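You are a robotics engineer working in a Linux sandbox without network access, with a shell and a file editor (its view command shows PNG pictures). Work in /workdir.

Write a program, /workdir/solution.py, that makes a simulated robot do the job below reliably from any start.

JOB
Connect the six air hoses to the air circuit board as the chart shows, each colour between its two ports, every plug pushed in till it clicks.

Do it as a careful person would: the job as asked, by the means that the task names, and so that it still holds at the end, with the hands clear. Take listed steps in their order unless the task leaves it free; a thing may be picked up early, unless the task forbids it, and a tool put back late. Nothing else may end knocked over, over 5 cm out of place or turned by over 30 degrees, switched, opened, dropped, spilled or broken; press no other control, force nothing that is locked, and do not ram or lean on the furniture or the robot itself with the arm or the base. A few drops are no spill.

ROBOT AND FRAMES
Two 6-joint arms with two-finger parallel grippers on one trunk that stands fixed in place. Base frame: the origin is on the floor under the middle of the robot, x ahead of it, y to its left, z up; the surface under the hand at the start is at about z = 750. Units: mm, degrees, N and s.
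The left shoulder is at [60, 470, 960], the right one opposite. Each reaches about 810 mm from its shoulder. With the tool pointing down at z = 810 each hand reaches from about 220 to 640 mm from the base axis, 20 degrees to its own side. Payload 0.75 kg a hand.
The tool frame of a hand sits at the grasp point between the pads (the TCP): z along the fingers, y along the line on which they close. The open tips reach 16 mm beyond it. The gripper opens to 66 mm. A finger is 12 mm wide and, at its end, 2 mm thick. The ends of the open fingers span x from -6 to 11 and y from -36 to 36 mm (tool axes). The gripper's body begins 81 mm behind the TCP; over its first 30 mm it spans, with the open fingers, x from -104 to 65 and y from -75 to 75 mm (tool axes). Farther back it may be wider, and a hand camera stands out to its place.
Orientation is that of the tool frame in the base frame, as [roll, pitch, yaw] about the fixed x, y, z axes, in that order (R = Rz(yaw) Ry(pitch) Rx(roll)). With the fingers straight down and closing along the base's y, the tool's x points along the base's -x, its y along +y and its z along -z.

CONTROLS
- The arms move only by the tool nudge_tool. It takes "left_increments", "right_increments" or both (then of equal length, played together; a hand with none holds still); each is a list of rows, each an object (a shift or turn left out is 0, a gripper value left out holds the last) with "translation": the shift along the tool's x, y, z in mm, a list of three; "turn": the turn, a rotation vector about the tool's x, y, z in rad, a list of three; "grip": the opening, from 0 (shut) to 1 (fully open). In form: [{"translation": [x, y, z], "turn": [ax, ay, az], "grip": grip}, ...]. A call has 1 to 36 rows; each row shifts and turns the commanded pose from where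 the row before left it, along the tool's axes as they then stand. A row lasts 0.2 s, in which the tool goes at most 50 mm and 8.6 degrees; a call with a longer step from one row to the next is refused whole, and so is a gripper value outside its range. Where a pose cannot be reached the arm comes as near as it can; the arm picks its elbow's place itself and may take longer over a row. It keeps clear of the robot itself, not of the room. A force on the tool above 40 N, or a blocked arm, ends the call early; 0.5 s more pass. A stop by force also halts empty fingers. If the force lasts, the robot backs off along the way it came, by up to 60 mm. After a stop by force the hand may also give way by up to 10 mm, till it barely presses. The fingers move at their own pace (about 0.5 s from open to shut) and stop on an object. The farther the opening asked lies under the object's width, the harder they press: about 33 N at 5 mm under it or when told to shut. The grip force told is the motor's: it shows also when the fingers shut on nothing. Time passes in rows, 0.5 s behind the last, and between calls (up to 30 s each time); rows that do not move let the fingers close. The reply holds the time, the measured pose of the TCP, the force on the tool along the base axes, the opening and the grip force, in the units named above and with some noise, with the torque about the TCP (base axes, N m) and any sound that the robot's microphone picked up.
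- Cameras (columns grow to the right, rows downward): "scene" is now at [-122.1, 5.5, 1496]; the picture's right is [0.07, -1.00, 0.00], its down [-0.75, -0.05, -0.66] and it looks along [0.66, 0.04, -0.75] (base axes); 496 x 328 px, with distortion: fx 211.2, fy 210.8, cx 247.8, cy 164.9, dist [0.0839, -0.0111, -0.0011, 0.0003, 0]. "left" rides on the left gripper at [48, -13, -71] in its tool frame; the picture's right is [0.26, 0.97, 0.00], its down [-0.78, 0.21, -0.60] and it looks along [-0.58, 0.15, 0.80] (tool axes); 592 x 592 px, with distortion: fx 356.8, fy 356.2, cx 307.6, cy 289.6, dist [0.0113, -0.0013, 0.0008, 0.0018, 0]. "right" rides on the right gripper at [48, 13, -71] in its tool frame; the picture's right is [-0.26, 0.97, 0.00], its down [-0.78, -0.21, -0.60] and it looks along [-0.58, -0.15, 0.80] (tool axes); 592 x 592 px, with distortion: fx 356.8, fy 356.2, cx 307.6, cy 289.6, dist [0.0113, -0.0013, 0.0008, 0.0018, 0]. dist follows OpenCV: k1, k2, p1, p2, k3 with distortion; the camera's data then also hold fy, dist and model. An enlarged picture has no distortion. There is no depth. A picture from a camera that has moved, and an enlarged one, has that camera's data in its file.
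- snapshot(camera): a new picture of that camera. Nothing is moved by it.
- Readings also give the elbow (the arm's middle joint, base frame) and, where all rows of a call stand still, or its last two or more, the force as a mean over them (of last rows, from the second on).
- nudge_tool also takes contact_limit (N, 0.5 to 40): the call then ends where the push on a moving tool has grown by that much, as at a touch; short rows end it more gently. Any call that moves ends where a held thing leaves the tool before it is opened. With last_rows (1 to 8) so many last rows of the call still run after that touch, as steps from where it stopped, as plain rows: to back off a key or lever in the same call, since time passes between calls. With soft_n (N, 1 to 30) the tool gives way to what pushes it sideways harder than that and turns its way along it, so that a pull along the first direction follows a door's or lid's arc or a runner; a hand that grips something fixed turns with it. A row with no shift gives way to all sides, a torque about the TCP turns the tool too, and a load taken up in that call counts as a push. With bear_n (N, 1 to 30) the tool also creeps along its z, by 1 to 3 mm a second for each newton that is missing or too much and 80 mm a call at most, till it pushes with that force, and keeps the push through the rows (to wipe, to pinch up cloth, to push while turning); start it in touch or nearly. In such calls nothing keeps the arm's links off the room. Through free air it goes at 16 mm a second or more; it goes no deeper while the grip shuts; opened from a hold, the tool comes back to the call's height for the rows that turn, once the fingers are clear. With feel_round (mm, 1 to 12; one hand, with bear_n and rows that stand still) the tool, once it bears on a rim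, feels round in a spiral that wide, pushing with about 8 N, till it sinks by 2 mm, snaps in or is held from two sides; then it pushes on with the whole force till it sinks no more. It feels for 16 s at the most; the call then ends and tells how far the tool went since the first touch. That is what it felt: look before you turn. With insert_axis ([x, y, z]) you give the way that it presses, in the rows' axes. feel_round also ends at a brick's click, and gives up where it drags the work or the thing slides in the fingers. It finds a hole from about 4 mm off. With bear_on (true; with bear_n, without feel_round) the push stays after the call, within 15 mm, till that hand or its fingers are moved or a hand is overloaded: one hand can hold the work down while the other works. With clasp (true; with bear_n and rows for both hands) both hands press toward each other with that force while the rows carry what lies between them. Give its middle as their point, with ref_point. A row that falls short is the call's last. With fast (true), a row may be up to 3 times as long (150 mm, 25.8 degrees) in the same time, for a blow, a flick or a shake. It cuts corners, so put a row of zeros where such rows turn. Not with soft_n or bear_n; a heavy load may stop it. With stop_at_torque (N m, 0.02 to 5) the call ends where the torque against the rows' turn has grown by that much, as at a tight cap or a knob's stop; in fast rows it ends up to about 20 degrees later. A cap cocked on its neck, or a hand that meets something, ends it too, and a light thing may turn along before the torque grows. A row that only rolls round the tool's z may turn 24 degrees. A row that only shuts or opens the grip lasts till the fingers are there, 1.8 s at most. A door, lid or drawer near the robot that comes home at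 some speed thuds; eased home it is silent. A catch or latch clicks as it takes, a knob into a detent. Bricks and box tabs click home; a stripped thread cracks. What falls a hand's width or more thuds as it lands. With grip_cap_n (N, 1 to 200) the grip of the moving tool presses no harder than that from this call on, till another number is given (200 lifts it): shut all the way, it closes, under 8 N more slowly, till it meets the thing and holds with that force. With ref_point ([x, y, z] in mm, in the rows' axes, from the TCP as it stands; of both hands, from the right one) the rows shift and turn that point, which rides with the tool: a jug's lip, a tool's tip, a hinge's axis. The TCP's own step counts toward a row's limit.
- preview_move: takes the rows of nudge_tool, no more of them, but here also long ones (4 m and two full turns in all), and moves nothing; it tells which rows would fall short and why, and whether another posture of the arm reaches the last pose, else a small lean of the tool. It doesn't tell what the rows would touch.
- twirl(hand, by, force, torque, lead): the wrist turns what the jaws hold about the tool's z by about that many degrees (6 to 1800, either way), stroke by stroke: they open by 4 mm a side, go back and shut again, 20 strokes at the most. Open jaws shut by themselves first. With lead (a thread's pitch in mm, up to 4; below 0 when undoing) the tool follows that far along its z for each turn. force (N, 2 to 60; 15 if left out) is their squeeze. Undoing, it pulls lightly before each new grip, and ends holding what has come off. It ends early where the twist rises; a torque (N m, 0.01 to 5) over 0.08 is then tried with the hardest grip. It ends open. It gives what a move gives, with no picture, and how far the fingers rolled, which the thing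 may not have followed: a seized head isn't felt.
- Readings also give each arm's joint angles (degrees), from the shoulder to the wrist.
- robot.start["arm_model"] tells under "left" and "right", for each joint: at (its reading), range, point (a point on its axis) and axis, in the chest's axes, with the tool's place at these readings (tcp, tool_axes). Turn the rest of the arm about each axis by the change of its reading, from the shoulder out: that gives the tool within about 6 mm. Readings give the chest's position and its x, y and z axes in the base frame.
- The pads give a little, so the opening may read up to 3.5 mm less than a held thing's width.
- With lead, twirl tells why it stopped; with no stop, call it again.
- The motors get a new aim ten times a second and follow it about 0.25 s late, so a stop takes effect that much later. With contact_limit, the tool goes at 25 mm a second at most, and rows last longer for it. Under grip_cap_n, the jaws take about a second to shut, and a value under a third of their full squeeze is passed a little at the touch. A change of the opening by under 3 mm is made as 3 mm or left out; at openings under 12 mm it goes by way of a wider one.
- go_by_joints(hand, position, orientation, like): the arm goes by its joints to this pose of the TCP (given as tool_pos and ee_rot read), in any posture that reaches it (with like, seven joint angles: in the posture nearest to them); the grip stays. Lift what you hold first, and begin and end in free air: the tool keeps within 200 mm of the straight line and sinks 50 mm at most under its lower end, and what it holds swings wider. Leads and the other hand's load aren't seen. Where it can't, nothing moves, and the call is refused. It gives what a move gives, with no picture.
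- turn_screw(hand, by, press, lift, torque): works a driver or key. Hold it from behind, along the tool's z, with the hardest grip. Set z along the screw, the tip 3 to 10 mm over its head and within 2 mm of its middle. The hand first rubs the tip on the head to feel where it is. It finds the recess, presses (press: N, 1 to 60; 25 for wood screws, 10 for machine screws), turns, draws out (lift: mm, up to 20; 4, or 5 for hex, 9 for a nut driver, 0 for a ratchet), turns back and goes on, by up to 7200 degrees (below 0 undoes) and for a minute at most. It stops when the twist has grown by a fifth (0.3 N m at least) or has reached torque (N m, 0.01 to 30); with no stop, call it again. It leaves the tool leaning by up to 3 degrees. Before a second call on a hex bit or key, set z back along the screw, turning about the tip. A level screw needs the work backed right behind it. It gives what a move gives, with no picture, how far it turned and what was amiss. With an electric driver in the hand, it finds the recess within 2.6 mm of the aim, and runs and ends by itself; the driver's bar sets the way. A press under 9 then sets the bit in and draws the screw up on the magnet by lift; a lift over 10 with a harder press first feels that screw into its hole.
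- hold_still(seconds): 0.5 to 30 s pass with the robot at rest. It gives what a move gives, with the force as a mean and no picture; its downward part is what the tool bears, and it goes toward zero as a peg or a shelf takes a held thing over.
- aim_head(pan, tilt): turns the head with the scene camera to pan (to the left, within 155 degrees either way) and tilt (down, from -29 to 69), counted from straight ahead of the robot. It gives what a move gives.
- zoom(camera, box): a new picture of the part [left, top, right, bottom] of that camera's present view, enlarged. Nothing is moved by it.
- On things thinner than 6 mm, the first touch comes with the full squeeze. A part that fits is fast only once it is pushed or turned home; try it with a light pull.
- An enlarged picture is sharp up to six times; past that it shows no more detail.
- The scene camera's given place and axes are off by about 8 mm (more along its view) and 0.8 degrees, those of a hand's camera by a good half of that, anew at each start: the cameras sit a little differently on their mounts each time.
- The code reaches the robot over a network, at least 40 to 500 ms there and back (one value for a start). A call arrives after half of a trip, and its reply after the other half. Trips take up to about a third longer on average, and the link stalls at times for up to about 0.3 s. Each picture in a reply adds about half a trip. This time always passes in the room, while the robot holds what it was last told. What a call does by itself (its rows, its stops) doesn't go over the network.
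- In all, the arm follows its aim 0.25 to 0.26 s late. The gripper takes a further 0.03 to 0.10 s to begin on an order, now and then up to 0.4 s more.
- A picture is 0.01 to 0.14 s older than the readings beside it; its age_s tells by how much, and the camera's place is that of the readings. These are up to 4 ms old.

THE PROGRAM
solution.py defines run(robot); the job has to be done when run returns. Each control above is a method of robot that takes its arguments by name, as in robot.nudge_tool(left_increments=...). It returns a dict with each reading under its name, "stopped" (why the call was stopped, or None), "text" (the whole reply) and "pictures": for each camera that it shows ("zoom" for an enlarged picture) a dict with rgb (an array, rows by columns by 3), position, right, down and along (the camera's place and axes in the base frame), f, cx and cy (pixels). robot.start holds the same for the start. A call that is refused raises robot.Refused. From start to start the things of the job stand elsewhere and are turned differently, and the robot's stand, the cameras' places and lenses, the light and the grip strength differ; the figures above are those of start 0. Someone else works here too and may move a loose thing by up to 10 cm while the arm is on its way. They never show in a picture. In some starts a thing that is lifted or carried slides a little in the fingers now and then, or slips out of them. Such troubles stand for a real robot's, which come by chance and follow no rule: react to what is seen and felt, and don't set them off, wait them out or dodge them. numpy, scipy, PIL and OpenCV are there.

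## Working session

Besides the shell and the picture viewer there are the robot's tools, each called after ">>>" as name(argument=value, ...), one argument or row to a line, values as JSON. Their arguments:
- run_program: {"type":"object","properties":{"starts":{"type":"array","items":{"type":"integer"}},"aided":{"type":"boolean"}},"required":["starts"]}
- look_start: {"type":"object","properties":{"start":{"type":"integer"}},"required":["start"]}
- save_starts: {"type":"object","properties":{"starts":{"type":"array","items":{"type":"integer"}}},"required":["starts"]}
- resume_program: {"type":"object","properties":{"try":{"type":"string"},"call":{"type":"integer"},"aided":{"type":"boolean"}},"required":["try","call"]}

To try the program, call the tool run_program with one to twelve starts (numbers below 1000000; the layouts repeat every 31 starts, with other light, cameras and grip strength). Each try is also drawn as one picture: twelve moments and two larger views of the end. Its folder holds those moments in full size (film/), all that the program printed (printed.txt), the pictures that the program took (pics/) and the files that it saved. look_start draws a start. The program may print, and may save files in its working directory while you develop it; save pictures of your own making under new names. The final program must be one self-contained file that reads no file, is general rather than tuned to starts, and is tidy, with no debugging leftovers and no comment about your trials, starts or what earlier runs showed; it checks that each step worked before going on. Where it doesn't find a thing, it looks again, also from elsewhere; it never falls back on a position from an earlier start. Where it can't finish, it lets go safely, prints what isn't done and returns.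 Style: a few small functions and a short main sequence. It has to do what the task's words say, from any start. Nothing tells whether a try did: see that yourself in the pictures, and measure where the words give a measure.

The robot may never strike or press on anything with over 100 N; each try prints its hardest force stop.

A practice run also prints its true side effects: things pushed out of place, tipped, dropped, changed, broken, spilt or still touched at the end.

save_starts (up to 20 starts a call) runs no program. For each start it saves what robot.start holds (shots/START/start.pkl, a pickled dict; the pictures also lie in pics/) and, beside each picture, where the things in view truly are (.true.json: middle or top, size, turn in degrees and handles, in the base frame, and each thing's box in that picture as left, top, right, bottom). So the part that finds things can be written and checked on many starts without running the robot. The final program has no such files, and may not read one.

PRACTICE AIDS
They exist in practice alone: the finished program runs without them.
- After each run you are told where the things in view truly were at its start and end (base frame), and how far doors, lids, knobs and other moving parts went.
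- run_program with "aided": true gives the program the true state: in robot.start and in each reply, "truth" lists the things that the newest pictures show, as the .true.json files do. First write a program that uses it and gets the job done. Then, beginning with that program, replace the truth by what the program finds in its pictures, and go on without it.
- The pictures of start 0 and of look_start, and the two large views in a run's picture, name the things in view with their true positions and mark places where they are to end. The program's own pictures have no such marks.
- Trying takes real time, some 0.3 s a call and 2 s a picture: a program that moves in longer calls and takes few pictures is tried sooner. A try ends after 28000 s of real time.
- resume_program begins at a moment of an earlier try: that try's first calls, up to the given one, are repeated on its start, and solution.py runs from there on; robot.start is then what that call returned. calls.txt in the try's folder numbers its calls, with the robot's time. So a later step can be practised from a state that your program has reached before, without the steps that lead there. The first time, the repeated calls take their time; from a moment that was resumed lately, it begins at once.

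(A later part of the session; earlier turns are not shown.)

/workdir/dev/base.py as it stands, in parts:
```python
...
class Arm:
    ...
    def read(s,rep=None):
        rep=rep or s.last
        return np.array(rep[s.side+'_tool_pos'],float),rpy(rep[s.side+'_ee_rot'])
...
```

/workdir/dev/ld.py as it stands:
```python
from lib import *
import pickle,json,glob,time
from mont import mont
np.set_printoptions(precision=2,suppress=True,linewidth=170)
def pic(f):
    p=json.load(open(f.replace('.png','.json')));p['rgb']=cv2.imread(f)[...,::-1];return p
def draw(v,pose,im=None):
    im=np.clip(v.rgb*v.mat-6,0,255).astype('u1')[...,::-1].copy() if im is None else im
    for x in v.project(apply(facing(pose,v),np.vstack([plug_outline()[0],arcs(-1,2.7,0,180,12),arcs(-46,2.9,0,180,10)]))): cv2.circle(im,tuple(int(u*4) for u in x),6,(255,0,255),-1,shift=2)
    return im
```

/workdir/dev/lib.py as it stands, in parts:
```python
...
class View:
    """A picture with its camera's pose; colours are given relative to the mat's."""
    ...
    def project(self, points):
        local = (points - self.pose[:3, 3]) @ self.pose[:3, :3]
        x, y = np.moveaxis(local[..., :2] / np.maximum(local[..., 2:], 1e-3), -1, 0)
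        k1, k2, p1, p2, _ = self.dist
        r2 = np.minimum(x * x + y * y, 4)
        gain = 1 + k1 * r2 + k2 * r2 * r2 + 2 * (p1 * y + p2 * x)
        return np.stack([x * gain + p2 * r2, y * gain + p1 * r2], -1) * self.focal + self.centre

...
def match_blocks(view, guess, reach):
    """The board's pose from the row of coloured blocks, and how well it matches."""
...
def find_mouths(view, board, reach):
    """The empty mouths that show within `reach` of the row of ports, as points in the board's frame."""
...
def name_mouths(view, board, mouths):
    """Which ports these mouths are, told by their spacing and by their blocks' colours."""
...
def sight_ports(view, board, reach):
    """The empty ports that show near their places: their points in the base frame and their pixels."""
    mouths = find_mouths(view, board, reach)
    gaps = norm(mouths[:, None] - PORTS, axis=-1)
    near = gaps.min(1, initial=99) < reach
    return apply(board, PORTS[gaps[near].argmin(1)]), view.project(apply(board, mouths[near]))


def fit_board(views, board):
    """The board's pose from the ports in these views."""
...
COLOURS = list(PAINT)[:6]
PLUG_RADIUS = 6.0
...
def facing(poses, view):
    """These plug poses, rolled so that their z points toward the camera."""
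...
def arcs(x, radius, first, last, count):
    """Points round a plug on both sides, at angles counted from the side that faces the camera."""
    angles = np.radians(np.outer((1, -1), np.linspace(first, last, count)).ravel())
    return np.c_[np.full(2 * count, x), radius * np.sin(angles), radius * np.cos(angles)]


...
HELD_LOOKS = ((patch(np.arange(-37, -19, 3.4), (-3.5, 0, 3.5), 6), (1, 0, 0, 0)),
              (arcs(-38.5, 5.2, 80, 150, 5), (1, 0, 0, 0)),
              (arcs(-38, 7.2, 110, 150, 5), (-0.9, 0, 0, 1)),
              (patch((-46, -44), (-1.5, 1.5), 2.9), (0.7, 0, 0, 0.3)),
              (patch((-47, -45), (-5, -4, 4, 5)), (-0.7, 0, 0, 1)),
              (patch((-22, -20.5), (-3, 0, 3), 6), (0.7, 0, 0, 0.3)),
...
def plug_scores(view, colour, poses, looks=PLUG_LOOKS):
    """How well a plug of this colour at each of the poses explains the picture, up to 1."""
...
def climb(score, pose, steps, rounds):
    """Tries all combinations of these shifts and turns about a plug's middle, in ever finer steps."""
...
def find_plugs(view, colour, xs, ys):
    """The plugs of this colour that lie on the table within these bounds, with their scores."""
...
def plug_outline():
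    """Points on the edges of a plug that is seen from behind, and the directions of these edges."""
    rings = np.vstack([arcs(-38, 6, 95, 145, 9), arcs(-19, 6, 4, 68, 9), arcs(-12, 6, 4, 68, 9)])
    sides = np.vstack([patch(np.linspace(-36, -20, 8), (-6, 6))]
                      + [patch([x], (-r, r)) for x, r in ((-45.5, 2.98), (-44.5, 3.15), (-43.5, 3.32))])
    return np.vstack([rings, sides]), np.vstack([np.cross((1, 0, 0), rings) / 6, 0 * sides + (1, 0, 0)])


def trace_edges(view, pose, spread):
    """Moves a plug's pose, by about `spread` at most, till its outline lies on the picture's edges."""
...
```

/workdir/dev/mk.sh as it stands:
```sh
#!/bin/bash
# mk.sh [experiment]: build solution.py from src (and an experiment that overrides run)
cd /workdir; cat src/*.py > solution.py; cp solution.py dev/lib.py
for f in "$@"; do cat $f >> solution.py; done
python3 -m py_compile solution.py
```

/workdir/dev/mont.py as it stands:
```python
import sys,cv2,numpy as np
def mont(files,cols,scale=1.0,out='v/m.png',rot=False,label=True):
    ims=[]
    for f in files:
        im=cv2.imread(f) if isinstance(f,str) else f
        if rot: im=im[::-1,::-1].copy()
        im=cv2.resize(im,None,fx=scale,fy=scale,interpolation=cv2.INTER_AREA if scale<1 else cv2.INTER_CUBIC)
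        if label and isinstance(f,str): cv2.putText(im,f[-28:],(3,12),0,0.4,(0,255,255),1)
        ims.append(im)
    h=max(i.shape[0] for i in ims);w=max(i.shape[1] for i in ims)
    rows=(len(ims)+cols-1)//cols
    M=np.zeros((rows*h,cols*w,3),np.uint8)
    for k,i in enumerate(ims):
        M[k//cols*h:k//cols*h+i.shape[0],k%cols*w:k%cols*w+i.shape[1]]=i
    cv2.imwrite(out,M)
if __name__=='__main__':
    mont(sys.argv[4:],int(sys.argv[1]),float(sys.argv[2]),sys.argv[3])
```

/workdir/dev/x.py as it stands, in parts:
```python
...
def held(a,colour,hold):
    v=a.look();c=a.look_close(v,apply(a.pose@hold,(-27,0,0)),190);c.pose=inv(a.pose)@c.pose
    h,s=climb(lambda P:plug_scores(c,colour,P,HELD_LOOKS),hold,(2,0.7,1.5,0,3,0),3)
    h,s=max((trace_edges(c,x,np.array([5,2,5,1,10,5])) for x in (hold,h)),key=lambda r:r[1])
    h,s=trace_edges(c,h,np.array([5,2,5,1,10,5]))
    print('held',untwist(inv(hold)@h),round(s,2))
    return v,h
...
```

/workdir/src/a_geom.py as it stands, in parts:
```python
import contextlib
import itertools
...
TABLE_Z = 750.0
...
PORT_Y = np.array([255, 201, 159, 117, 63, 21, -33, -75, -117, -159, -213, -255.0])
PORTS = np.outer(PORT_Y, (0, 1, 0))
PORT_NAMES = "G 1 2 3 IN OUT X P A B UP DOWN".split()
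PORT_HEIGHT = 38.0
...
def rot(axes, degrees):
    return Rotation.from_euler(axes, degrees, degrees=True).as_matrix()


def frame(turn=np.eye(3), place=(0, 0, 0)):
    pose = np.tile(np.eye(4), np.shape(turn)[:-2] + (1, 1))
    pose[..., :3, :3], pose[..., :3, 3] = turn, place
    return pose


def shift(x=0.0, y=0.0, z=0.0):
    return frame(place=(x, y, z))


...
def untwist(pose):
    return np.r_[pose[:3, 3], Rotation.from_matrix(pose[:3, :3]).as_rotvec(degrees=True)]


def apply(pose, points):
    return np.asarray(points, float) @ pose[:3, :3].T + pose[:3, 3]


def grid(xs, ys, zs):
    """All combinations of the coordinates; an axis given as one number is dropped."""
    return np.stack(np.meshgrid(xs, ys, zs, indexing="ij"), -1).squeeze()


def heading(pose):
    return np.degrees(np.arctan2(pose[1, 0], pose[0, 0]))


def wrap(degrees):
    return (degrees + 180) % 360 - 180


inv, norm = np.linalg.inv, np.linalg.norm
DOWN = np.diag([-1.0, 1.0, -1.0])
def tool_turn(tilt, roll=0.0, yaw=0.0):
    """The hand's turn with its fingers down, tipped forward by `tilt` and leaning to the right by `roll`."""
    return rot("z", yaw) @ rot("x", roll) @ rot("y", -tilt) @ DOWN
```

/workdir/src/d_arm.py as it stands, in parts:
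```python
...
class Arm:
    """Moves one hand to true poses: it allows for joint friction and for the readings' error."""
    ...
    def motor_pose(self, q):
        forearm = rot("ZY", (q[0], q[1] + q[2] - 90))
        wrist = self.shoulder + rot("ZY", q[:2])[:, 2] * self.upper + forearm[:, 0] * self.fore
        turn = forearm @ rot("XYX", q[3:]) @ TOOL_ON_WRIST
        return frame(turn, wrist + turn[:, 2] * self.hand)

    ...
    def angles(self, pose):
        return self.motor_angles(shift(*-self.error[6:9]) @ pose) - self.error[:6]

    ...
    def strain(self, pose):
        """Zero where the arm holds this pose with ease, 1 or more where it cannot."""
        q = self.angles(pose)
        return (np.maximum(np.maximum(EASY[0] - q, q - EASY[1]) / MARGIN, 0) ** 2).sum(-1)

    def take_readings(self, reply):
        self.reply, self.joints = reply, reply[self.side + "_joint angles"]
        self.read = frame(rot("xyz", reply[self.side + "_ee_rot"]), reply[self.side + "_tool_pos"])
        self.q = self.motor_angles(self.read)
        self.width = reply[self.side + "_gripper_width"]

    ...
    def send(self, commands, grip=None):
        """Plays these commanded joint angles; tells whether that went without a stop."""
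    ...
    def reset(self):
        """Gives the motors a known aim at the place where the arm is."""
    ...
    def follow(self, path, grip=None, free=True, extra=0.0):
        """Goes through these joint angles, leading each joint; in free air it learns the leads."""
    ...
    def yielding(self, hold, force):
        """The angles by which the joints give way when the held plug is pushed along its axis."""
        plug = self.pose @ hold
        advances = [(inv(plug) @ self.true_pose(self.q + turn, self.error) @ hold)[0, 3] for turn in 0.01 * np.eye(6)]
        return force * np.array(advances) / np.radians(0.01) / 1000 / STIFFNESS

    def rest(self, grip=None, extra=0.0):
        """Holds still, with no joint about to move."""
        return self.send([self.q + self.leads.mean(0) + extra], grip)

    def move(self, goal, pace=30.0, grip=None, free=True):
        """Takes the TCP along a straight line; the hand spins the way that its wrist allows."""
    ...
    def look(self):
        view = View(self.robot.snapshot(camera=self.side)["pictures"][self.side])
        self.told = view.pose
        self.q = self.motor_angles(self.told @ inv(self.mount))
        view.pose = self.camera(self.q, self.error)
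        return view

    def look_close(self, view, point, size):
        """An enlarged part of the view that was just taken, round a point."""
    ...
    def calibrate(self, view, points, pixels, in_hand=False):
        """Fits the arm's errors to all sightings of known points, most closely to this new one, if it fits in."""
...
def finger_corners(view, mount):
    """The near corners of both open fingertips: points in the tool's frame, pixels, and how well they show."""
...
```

View /workdir/v/m.png

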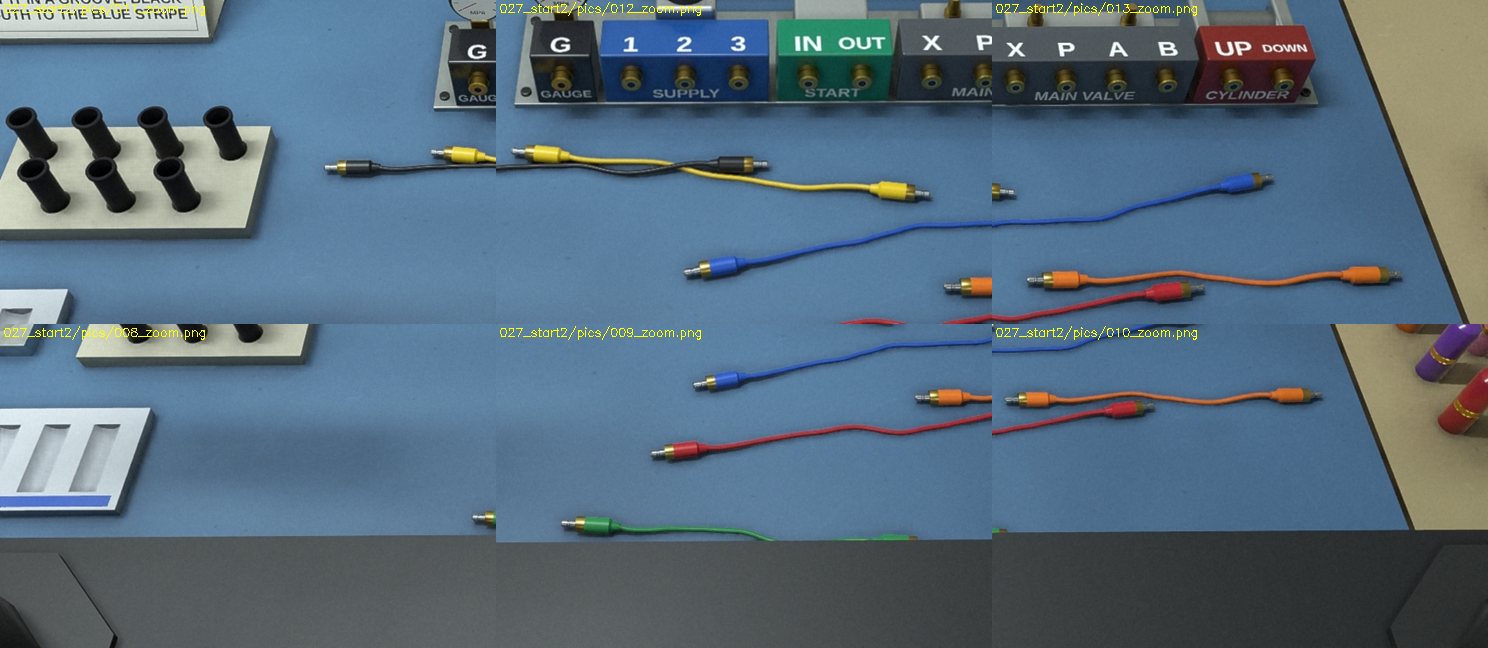

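```bash
cd /workdir && python3 - <<'E'
import re
s=open('src/d_arm.py').read()
s=s.replace('''    def rest(self, grip=None, extra=0.0):
        """Holds still, with no joint about to move."""
        return self.send([self.q + self.leads.mean(0) + extra], grip)
''','''    def rest(self, extra=0.0):
        """Holds still, with no joint about to move."""
        return self.send([self.q + self.leads.mean(0) + extra])

    def grip(self, opening):
        self.take_readings(self.robot.nudge_tool(**{self.side + "_increments": [{"grip": opening}]}))
''')
open('src/d_arm.py','w').write(s)
E
cat > src/f_table.py <<'E'


# ---------------------------------------------------------------- the table

def park(arm):
    arm.move(frame(DOWN, (330, 400 * arm.sign, 1100)), pace=45)


def enlarge(robot, scene, points):
    pixels = scene.project(points.reshape(-1, 3))
    box = [*pixels.min(0).tolist(), *pixels.max(0).tolist()]
    return View(robot.zoom(camera="scene", box=box)["pictures"]["zoom"], scene.mat)


def survey(robot):
    """The scene camera's view and enlarged parts of it that cover the mat, the farther ones last."""
    scene = View(robot.snapshot(camera="scene")["pictures"]["scene"])
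    return scene, [enlarge(robot, scene, grid((x - 130, x + 130), (y - 180, y + 180), TABLE_Z + PLUG_RADIUS))
                   for x in (290, 490) for y in (320, 0, -320)]


def loose_plugs(views, colours, board):
    """The plugs of these colours that lie before the board: colour, pose and score."""
    found = [(colour, pose, score) for colour in colours for view in views
             for pose, score in find_plugs(view, colour, (150, 620), (-520, 520))
             if score > 0.15 and (inv(board) @ pose @ shift(-23))[0, 3] < -8]
    return sorted(found, key=lambda plug: -plug[2])


def calibrate_at_board(arm, board):
    """Learns an arm's errors from four views of the ports and of its own fingertips."""
    sign, pictures = arm.sign, []
    for place, turn in (((-190, 100 * sign, 100), (30, 0, 0)), ((-130, 170 * sign, 120), (15, 0, 0)),
                        ((-100, 40 * sign, 50), (35, -20 * sign, 0)), ((-80, 220 * sign, 45), (25, 0, -20 * sign))):
        arm.move(board @ frame(tool_turn(*turn), place), grip=1)
        view = arm.look()
        pictures.append(view.rgb)
        if arm.sightings:
            arm.calibrate(view, *sight_ports(view, board, 19))
        elif 5 <= len(mouths := find_mouths(view, board, 70)) <= 12:
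            ports = name_mouths(view, board, mouths)
            arm.calibrate(view, apply(board, PORTS[ports]), view.project(apply(board, mouths)))
    view.rgb = np.max(pictures, axis=0)
    points, pixels, scores = finger_corners(view, arm.mount)
    note("fingers", scores)
    arm.calibrate(view, points[scores > 0.6], pixels[scores > 0.6], in_hand=True)
    note(arm.error)
    park(arm)
    return len(arm.sightings) >= 3
E
cat > src/g_plan.py <<'E'


# ---------------------------------------------------------------- the plan

ROLLS = np.array([0, -10, 10, -20, 20, -30, 30])
LEANS = frame(rot("x", ROLLS[:, None]))
HAND_POINTS = np.array([(x, side * y, z) for side in (1, -1) for x, y, z in
                        ((2, 20, 10), (2, 30, -25), (2, 47, -70), (20, 75, -81), (-20, 75, -81),
                         (65, 30, -81), (55, 28, -58), (-104, 25, -81))])
Step = collections.namedtuple("Step", "cost arm colour plug lean hold port goal aside")


def hold_for(tilt):
    """A plug's pose in a hand that has taken it by its body, tipped by `tilt`, the fingertips on the table."""
    hand = frame(tool_turn(tilt))
    hand[2, 3] = -PLUG_RADIUS - apply(hand, (8, 0, 15.3))[2]
    pad = apply(hand, (2, 0, 0))
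    hand[0, 3] = -27 - pad[0] - pad[2] * np.tan(np.radians(tilt))
    return inv(hand)


def obstacles(board, seated):
    """Boxes, as pose and half sizes, round the robot's base plate, the board and the plugs in it."""
    return [(shift(0, 0, 800), (190, 600, 50)), (board @ shift(80), (85, 295, 27)),
            (board @ shift(80, 205), (70, 95, 82)),
            *((board @ shift(-20, PORT_Y[port]), (28, 9, 9)) for port in seated)]


def hardship(arm, plugs, hold, boxes):
    """The cost of holding a plug at these poses, for the arm's joints and for what stands in the hand's way."""
    hands = plugs @ inv(hold)
    points = HAND_POINTS @ hands[:, :3, :3].transpose(0, 2, 1) + hands[:, None, :3, 3]
    depths = [(half - abs(apply(inv(pose), points))).min(-1).max(-1) for pose, half in boxes]
    return 10 * arm.strain(hands) + (np.max(depths, axis=0).clip(0) / 5) ** 2


def best_lean(arm, plug, hold, boxes):
    costs = hardship(arm, plug @ LEANS, hold, boxes) + abs(ROLLS) / 20
    return costs.min(), LEANS[costs.argmin()]


def steps_for(arms, board, seated, colour, plug, port, other):
    """The ways to bring a plug to its port, or to lay it down before it so that an arm can."""
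    side, boxes = np.sign(PORT_Y[port] - PORT_Y[other]), obstacles(board, seated)
    mouth = board @ shift(*PORTS[port])
    aside = mouth @ frame(rot("z", 75 * side), (-120, 30 * side, PLUG_RADIUS - PORT_HEIGHT))
    for arm, tilt in itertools.product(arms, (15, 25, 35)):
        hold = hold_for(tilt)
        cost, lean = best_lean(arm, plug, hold, boxes)
        cost += abs(tilt - 25) / 20
        swing, *_, spin = arm.angles(plug @ inv(hold)) - arm.angles(mouth @ inv(hold))
        if other in seated:
            cost += 50 * (side * (swing - spin) < -60)       # that turn would put a loop in the hose
        else:
            later, _ = best_lean(arms[int(side < 0)], board @ shift(*PORTS[other]), hold_for(25), boxes)
            cost += 4 + min(later, 3) + 3 * (side * heading(plug) < 0) + (board - plug)[0, 3] / 60
        at_port, port_lean = best_lean(arm, mouth, hold, boxes)
        yield Step(cost + at_port, arm, colour, plug, lean, hold, port, mouth @ port_lean, aside)
        if norm((plug - aside)[:3, 3]) > 30 or abs(wrap(heading(plug) - heading(aside))) > 25:
            yield Step(cost + 8 + best_lean(arm, aside, hold, boxes)[0], arm, colour, plug, lean, hold, port, None, aside)


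def plan(arms, board, chart, seated, plugs, failed):
    """The easiest next step for these plugs, if there is one; what has failed before is put off."""
    steps = [step._replace(cost=step.cost - 3 * score + sum(likeness(step, earlier) for earlier in failed))
             for colour, plug, score in plugs for port, other in itertools.permutations(chart[colour])
             if port not in seated for step in steps_for(arms, board, seated, colour, plug, port, other)]
    return min((step for step in steps if step.cost < 45), key=lambda step: step.cost, default=None)


def likeness(step, earlier):
    same_plug = step.colour == earlier.colour and norm((step.plug - earlier.plug)[:3, 3]) < 20
    return same_plug * (3 + 2 * (step.arm is earlier.arm and np.allclose(step.lean, earlier.lean)))
E
cat > src/h_act.py <<'E'


# ---------------------------------------------------------------- taking and plugging in

OPENING = 0.36
PECKS = [(0, 0), *(2.5 * rot("z", angle)[:2, 0] for angle in (90, 270, 30, 210, 150, 330))]


def holding(arm):
    return 8.5 < arm.width < 13.5


def creep(arm, goal):
    return arm.move(goal, pace=15 if norm((goal - arm.pose)[:3, 3]) > 8 else 1.5)


def pick(step):
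    """Finds the plug with the hand's camera, takes it and lifts it; tells whether it is held."""
    arm, plug = step.arm, step.plug

    def over(height, back=0.0):
        return plug @ step.lean @ shift(-back, 0, height) @ inv(step.hold)
    arm.move(shift(z=80) @ over(50), pace=45, grip=OPENING)
    for _ in range(3):
        arm.move(over(50))
        x, y, _ = apply(plug, (-23, 0, 0))
        found = find_plugs(arm.look(), step.colour, (x - 70, x + 70), (y - 70, y + 70))
        note("look", [(untwist(inv(plug) @ p)[[0, 1, 5]], round(s, 2)) for p, s in found])
        if not found:
            return False
        expected, (plug, _) = plug, max(found, key=lambda candidate: candidate[1])
        if arm.strain(over(0)) > 1:
            return False
        if norm((plug - expected)[:3, 3]) < 20:
            break
    if not all(creep(arm, over(height)) for height in (30, 22, 14)):
        return False
    for height in (-4, -8, -12):
        arm.move(over(height), pace=6, free=False)
        note("down", height, (inv(over(0) @ step.hold) @ arm.pose @ step.hold)[:3, 3], arm.reply[arm.side + "_force"])
        if (arm.pose - over(height))[2, 3] > 2.5:
            break
    arm.grip(0)
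    note("width", arm.width)
    if holding(arm):
        arm.move(over(30), pace=15)
        arm.move(over(75, 8))
    return holding(arm)


def measure_hold(arm, view, colour, hold):
    """The plug's pose in the hand, or None where it doesn't show or can't be plugged in as it is held."""
    close = arm.look_close(view, apply(arm.pose @ hold, (-27, 0, 0)), 190)
    close.pose = inv(arm.pose) @ close.pose
    spread = np.array([5, 2, 5, 1, 10, 5])
    rough, score = climb(lambda tried: plug_scores(close, colour, tried, HELD_LOOKS), hold, (2, 0.7, 1.5, 0, 3, 0), 3)
    found, _ = max((trace_edges(close, start, spread) for start in (hold, rough)), key=lambda fit: fit[1])
    found, agreement = trace_edges(close, found, spread)
    note("held", untwist(inv(hold) @ found), untwist(inv(hold) @ rough), round(score, 2), round(agreement, 2), pic=(close, found))
    return found if agreement > 0.3 and inv(found)[0, 3] < -22 else None


def enter(arm, hold, line):
    """Brings the tip up to the mouth along this line and presses lightly; tells whether it went in."""
    for gap in (18, 13, 9, 5.5, 3):
        creep(arm, line @ shift(-gap) @ inv(hold))
    trace = [(inv(line) @ arm.pose @ hold)[:3, 3]]
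    for force in (0, 3, 6, 9, 10, 10):
        depth, *across = (inv(line) @ arm.pose @ hold)[:3, 3]
        goal = line @ shift(depth + 1.5, *np.multiply(across, depth > 1))
        arm.follow([arm.angles(goal @ inv(hold))], free=False, extra=arm.yielding(hold, force))
        trace.append((inv(line) @ arm.pose @ hold)[:3, 3])
    note("enter", *trace)
    return (inv(line) @ arm.pose @ hold)[0, 3] > 3


def push_home(arm, hold):
    """Pushes ever harder till the plug clicks, then tries it with a light pull; tells whether it is fast."""
    start, snaps = arm.pose @ hold, arm.snaps
    for force in (30, 36, 42, 48):
        arm.rest(arm.yielding(hold, force))
        note("push", force, untwist(inv(start) @ arm.pose @ hold), arm.reply[arm.side + "_force"], arm.snaps - snaps)
        if arm.snaps > snaps or (inv(start) @ arm.pose @ hold)[0, 3] > 9:
            break
    arm.rest()
    home = arm.pose @ hold
    arm.move(home @ shift(-8) @ inv(hold), pace=4, free=False)
    fast = (inv(home) @ arm.pose @ hold)[0, 3] > -4
    note("pull", untwist(inv(home) @ arm.pose @ hold), arm.reply[arm.side + "_force"])
    arm.rest()
    return fast and arm.snaps > snaps


def plug_in(step, board):
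    """Sights the port and the held plug from close by and plugs it in; tells whether it is home."""
    arm, hold = step.arm, step.hold
    for pecks in (PECKS[:3], PECKS[:1] + PECKS[3:]):
        turn = (step.goal @ inv(hold))[:3, :3]
        arm.move(frame(turn, step.goal[:3, 3] - turn @ (0, -22 * arm.sign, 70)))
        view = arm.look()
        arm.calibrate(view, *sight_ports(view, board, 8))
        if not holding(arm) or (hold := measure_hold(arm, view, step.colour, hold)) is None:
            return False
        arm.move(step.goal @ shift(-26, 0, 20) @ inv(hold))
        for across in pecks:
            line = step.goal @ shift(0, *across)
            entered = holding(arm) and enter(arm, hold, line)
            if entered and push_home(arm, hold):
                return True
            arm.move(line @ shift(-22) @ inv(hold), pace=8, free=False)
            if entered or not holding(arm):
                break
    return False


def lay_down(step):
    """Lays the held plug on the mat before its port."""
    for height in (60, 3):
        step.arm.move(shift(z=height) @ step.aside @ inv(step.hold), pace=20, free=False)


def let_go(arm):
    arm.grip(OPENING)
    arm.move(arm.pose @ shift(z=-25), pace=15, free=False)
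    arm.move(shift(z=80) @ arm.pose)
    park(arm)


def carry_out(step, board):
    """Takes a plug to its port, or else lays it down; tells whether it is home."""
    home = pick(step) and step.goal is not None and plug_in(step, board)
    if holding(step.arm) and not home:
        lay_down(step)
    let_go(step.arm)
    return home


# ---------------------------------------------------------------- the job

def run(robot):
    arms = [Arm(robot, side) for side in ("left", "right")]
    for arm in arms:
        park(arm)
        arm.reset()
    robot.aim_head(pan=0, tilt=52)
    scene, views = survey(robot)
    board = fit_board(views[3:], match_blocks(scene, shift(550, 0, TABLE_Z + PORT_HEIGHT), 120)[0])
    chart = read_chart(robot, scene, board)
    for arm in arms:
        calibrate_at_board(arm, board)
    seated, failed = set(), []
    while len(seated) < 12 and len(failed) < 8:
        plugs = loose_plugs(survey(robot)[1], [c for c in chart if not seated >= set(chart[c])], board)
        step = plan(arms, board, chart, seated, plugs, failed)
        note_step(robot, step, plugs, arms, board, seated, failed)
        if step is None:
            break
        if carry_out(step, board):
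            seated.add(step.port)
        else:
            failed.append(step)
    print("not plugged in:", [PORT_NAMES[port] for port in range(12) if port not in seated])
E
sed -i 's/^import contextlib/import collections\nimport contextlib/' src/a_geom.py
cat > dev/dbg.py <<'E'


# ---- development aids
import pickle, time
np.set_printoptions(precision=1, suppress=True, linewidth=200)
LOG = open('notes.txt', 'w')
COUNT = [0]
def note(*a, pic=None):
    print('   ', *a, file=LOG, flush=True)
    if pic:
        v, pose = pic; COUNT[0] += 1
        im = np.clip(v.rgb*v.mat-6, 0, 255).astype('u1')[..., ::-1].copy()
        pickle.dump((im, v.mat, v.pose, v.focal, v.centre, pose), open('held%02d.pkl' % COUNT[0], 'wb'))
        for x in v.project(apply(facing(pose, v), np.vstack([plug_outline()[0], arcs(-1, 2.7, 0, 180, 12)]))):
            cv2.circle(im, tuple(int(u*4) for u in x), 8, (255, 0, 255), -1, shift=2)
        cv2.imwrite('held%02d.jpg' % COUNT[0], im[::-1, ::-1])
def note_step(robot, s, plugs, arms, board, seated, failed):
    if s is None: print('NO STEP', [(c, p[:2, 3], heading(p), sc) for c, p, sc in plugs], file=LOG, flush=True); return
    roll = lambda m: round(np.degrees(np.arctan2(m[2, 1], m[2, 2])))
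    t = max(a.reply['time_s'] for a in arms)
    print('STEP t=%.0f cpu=%.0f' % (t, time.process_time()), s.colour, PORT_NAMES[s.port], s.arm.side, 'cost %.1f' % s.cost, (s.plug@shift(-23))[:2, 3], round(heading(s.plug)),
          'tilt', round(np.degrees(np.arcsin(s.hold[2, 0]))), 'roll', roll(s.lean), 'RELAY' if s.goal is None else roll(inv(board)@s.goal), 'seated', len(seated), 'failed', len(failed), file=LOG, flush=True)
    state = dict(t=t, board=board, seated=set(seated), arms=[{k: v for k, v in a.__dict__.items() if k not in ('robot', 'reply')} for a in arms])
    STATES.append(state); pickle.dump(STATES, open('states.pkl', 'wb'))
STATES = []
def read_chart(robot, scene, board):
    v = enlarge(robot, scene, apply(board, [(130+0.55*z, y, z) for z in (40, 330) for y in (-300, 300)]))
    pickle.dump((board, v), open('chart.pkl', 'wb')) if 0 else pickle.dump((board, v.__dict__), open('chart.pkl', 'wb'))
    N = PORT_NAMES.index
    note('board', board[:3, 3], heading(board))
    return {c: (N(a), N(b)) for c, a, b in (('black', 'G', '1'), ('yellow', '2', 'IN'), ('blue', '3', 'P'), ('green', 'OUT', 'X'), ('red', 'A', 'DOWN'), ('orange', 'B', 'UP'))}
E
dev/mk.sh dev/dbg.py && cat > dev/t8.py <<'E'
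from ld import *
import lib
lib.note=lambda *a,**k:None
class R: pass
N = PORT_NAMES.index
chart={c: (N(a), N(b)) for c, a, b in (('black', 'G', '1'), ('yellow', '2', 'IN'), ('blue', '3', 'P'), ('green', 'OUT', 'X'), ('red', 'A', 'DOWN'), ('orange', 'B', 'UP'))}
roll = lambda m: round(np.degrees(np.arctan2(m[2, 1], m[2, 2])))
for i in (2,5,9,14):
    st,log=pickle.load(open(f'runs/012_start{i}/log.pkl','rb'))
    r=R();r.start=pickle.load(open(f'shots/{i}/start.pkl','rb'))
    arms=[Arm(r,s) for s in ('left','right')]
    if i==2:
        for a in arms:
            for yaw in (0,60,-60,120,-120,180): q=a.angles(frame(tool_turn(25,0,yaw),(380,0,760)));print(a.side,yaw,q,q[0]-q[5],a.strain(frame(tool_turn(25,0,yaw),(380,0,760))))
    v=View(log[0]['pictures']['scene']);zs=[View(r['pictures']['zoom'],v.mat) for r in log[1:]]
    board=fit_board(zs[3:],match_blocks(v,shift(550,0,788),120)[0]);print(board[:3,3],heading(board))
    t=time.time();plugs=loose_plugs(zs,COLOURS,board);print(len(plugs),time.time()-t)
    for c in COLOURS:
        t=time.time();s=plan(arms,board,chart,set(),[p for p in plugs if p[0]==c],[])
        if s: print(c,PORT_NAMES[s.port],s.arm.side,'%.1f'%s.cost,(s.plug@shift(-23))[:2,3],round(heading(s.plug)),round(np.degrees(np.arcsin(s.hold[2,0]))),roll(s.lean),'RELAY' if s.goal is None else roll(inv(board)@s.goal),round(time.time()-t,2))
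E
python3 dev/t8.py
```

```text
left 0 [-63.39  62.64  59.46  29.52  50.06 -81.04] 17.65438634223105 0.0
left 60 [ -62.92   91.77    0.     21.24  101.63 -121.06] 58.139893863464735 4.2034130530403955
left -60 [-55.02  55.79  73.69  -4.86  25.68   8.9 ] -63.9164297120269 0.0
left 120 [ -56.3    91.65    0.      1.7   113.3  -175.98] 119.67318321311467 5.639139130830332
left -120 [-47.62  64.85  54.88 -29.1   55.9   88.02] -135.64002655453163 0.0
left 180 [-49.29  91.74   0.   -19.31 104.36 128.54] -177.83539102850006 4.201705081980967
right 0 [ 63.38  62.6   59.52 -29.53  50.03  81.05] -17.674435274298617 0.0
right 60 [55.   55.76 73.74  4.88 25.66 -8.93] 63.93099406301728 0.0
right -60 [ 62.91  91.77   0.   -21.24 101.63 121.05] -58.14086466544513 4.203500140225635
right 120 [ 47.61  64.82  54.94  29.11  55.89 -88.05] 135.654722133372 0.0
right -120 [ 56.3   91.65   0.    -1.7  113.29 175.97] -119.67236755561498 5.638033752544876
right 180 [  49.28   91.74    0.     19.31  104.36 -128.55] 177.83554164456214 4.201785552016862
[ 533.88 -115.88  788.  ] 0.30799696190546993
18 6.021308898925781
black G left 4.0 [474.07 247.77] 87 25 0 0 0.04
yellow 2 left 5.5 [488.18 160.5 ] 80 25 -10 0 0.08
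blue P right 4.2 [ 458.93 -334.85] -77 25 0 0 0.06
green OUT right 10.8 [243.54 119.86] 84 25 20 0 0.02
red DOWN right 5.1 [ 353.27 -256.89] -83 15 0 0 0.05
orange UP right 4.6 [ 367.56 -411.98] -89 15 0 0 0.09
[ 510.36 -111.12  788.  ] -0.6284931540800898
13 6.049389600753784
black G left 6.4 [294.54  41.92] 69 25 0 0 0.03
yellow IN right 4.7 [ 442.32 -184.13] -93 25 0 0 0.03
blue P right 5.6 [ 336.52 -228.97] -86 25 0 0 0.07
green X right 7.3 [249.85 -41.01] -94 15 -20 0 0.04
red DOWN right 5.0 [ 325.42 -397.91] -83 15 0 0 0.04
orange UP right 9.5 [ 210.99 -302.15] -90 15 -20 0 0.02
[498.4  37.9 788. ] -0.2872556774064682
16 8.130675554275513
black G left 6.5 [316.09 320.03] 90 15 0 0 0.04
yellow 2 left 3.6 [450.59 293.43] 87 25 -10 0 0.04
blue 3 left 5.6 [363.52 121.94] 90 25 0 0 0.07
green X left 8.3 [260.22 173.7 ] -78 25 -10 -10 0.05
red DOWN right 6.4 [ 263.53 -140.48] -98 25 -20 0 0.05
orange UP right 8.1 [ 213.53 -194.48] -94 25 -20 0 0.04
[509.95 -53.95 788.  ] 0.7263824707363741
18 7.354459285736084
black G left 4.5 [397.64 328.62] 70 25 0 0 0.05
yellow 2 left 3.6 [456.11 206.01] 80 25 -10 0 0.03
blue P right 5.8 [ 354.84 -209.9 ] -94 25 0 0 0.1
green OUT left 9.8 [274.98 193.8 ] 69 25 10 -20 0.02
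red DOWN right 4.0 [ 383.11 -370.29] -75 15 0 0 0.07
orange UP right 6.2 [ 249.18 -217.14] -90 25 -10 0 0.03
```

```bash
cd /workdir && python3 - <<'E'
s=open('src/g_plan.py').read()
s=s.replace('''def obstacles(board, seated):
    """Boxes, as pose and half sizes, round the robot's base plate, the board and the plugs in it."""
    return [(shift(0, 0, 800), (190, 600, 50)), (board @ shift(80), (85, 295, 27)),
''','''def obstacles(arm, hand, board, seated):
    """Boxes, as pose and half sizes, round the robot's base plate, the board and the plugs in it."""
    misread = (hand - arm.motor_pose(arm.angles(hand)))[0, 3]
    return [(shift(max(misread, arm.error[6]), 0, 800), (184, 600, 50)), (board @ shift(80), (85, 295, 27)),
''')
s=s.replace('''    side, boxes = np.sign(PORT_Y[port] - PORT_Y[other]), obstacles(board, seated)
''','''    side = np.sign(PORT_Y[port] - PORT_Y[other])
''')
s=s.replace('''        hold = hold_for(tilt)
        cost, lean''','''        hold = hold_for(tilt)
        boxes = obstacles(arm, plug @ inv(hold), board, seated)
        cost, lean''')
open('src/g_plan.py','w').write(s)
E
dev/mk.sh dev/dbg.py
```

```text
(no output)
```

>>> run_program(
  starts=[5],
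  aided=true,
)

```text
start 5: the program ran to its end; ended at 769 s after 706 calls; force stops 10, the hardest at 54 N; side effects: none; picture: runs/030_start5/film.png
truly, at the start (base frame, mm): green air hose middle [262.0, 79.0, 753.0]; green hose plug middle [272.0, 199.0, 756.0], turned -178.0 degrees; green hose plug middle [253.0, -42.0, 756.0], turned -98.0 degrees; red air hose middle [311.0, -242.0, 753.0]; red hose plug middle [293.0, -86.0, 756.0], turned 174.0 degrees; red hose plug middle [330.0, -397.0, 756.0], turned 153.0 degrees; black air hose middle [265.0, -77.0, 753.0]; black hose plug middle [297.0, 40.0, 756.0], turned 163.0 degrees; black hose plug middle [240.0, -195.0, 756.0], turned 168.0 degrees; blue air hose middle [346.0, -48.0, 753.0]; blue hose plug middle [368.0, 131.0, 756.0], turned 170.0 degrees; blue hose plug middle [340.0, -228.0, 756.0], turned -179.0 degrees; yellow air hose middle [452.0, -43.0, 753.0]; yellow hose plug middle [460.0, 98.0, 756.0], turned -1.0 degrees; yellow hose plug middle [444.0, -184.0, 756.0], turned 176.0 degrees; tall black liner middle [466.0, 347.0, 781.0], turned -90.0 degrees
truly, at the end (base frame, mm): green air hose middle [426.0, -118.0, 786.0]; green hose plug middle [493.0, -144.0, 792.0], turned -98.0 degrees; orange air hose middle [425.0, -300.0, 788.0]; orange hose plug middle [493.0, -270.0, 792.0], turned -94.0 degrees; orange hose plug middle [493.0, -325.0, 792.0], turned -86.0 degrees; red air hose middle [416.0, -300.0, 782.0]; red hose plug middle [496.0, -227.0, 792.0], turned -73.0 degrees; red hose plug middle [494.0, -366.0, 792.0], turned -79.0 degrees; black air hose middle [429.0, 114.0, 786.0]; black hose plug middle [495.0, 146.0, 792.0], turned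 -87.0 degrees; black hose plug middle [497.0, 92.0, 792.0], turned -130.0 degrees; blue air hose middle [410.0, -92.0, 779.0]; blue hose plug middle [496.0, 8.0, 792.0], turned -92.0 degrees; blue hose plug middle [495.0, -186.0, 792.0], turned -74.0 degrees; yellow air hose middle [421.0, -1.0, 780.0]; yellow hose plug middle [496.0, 50.0, 792.0], turned -92.0 degrees
not plugged in: ['IN', 'A']
```

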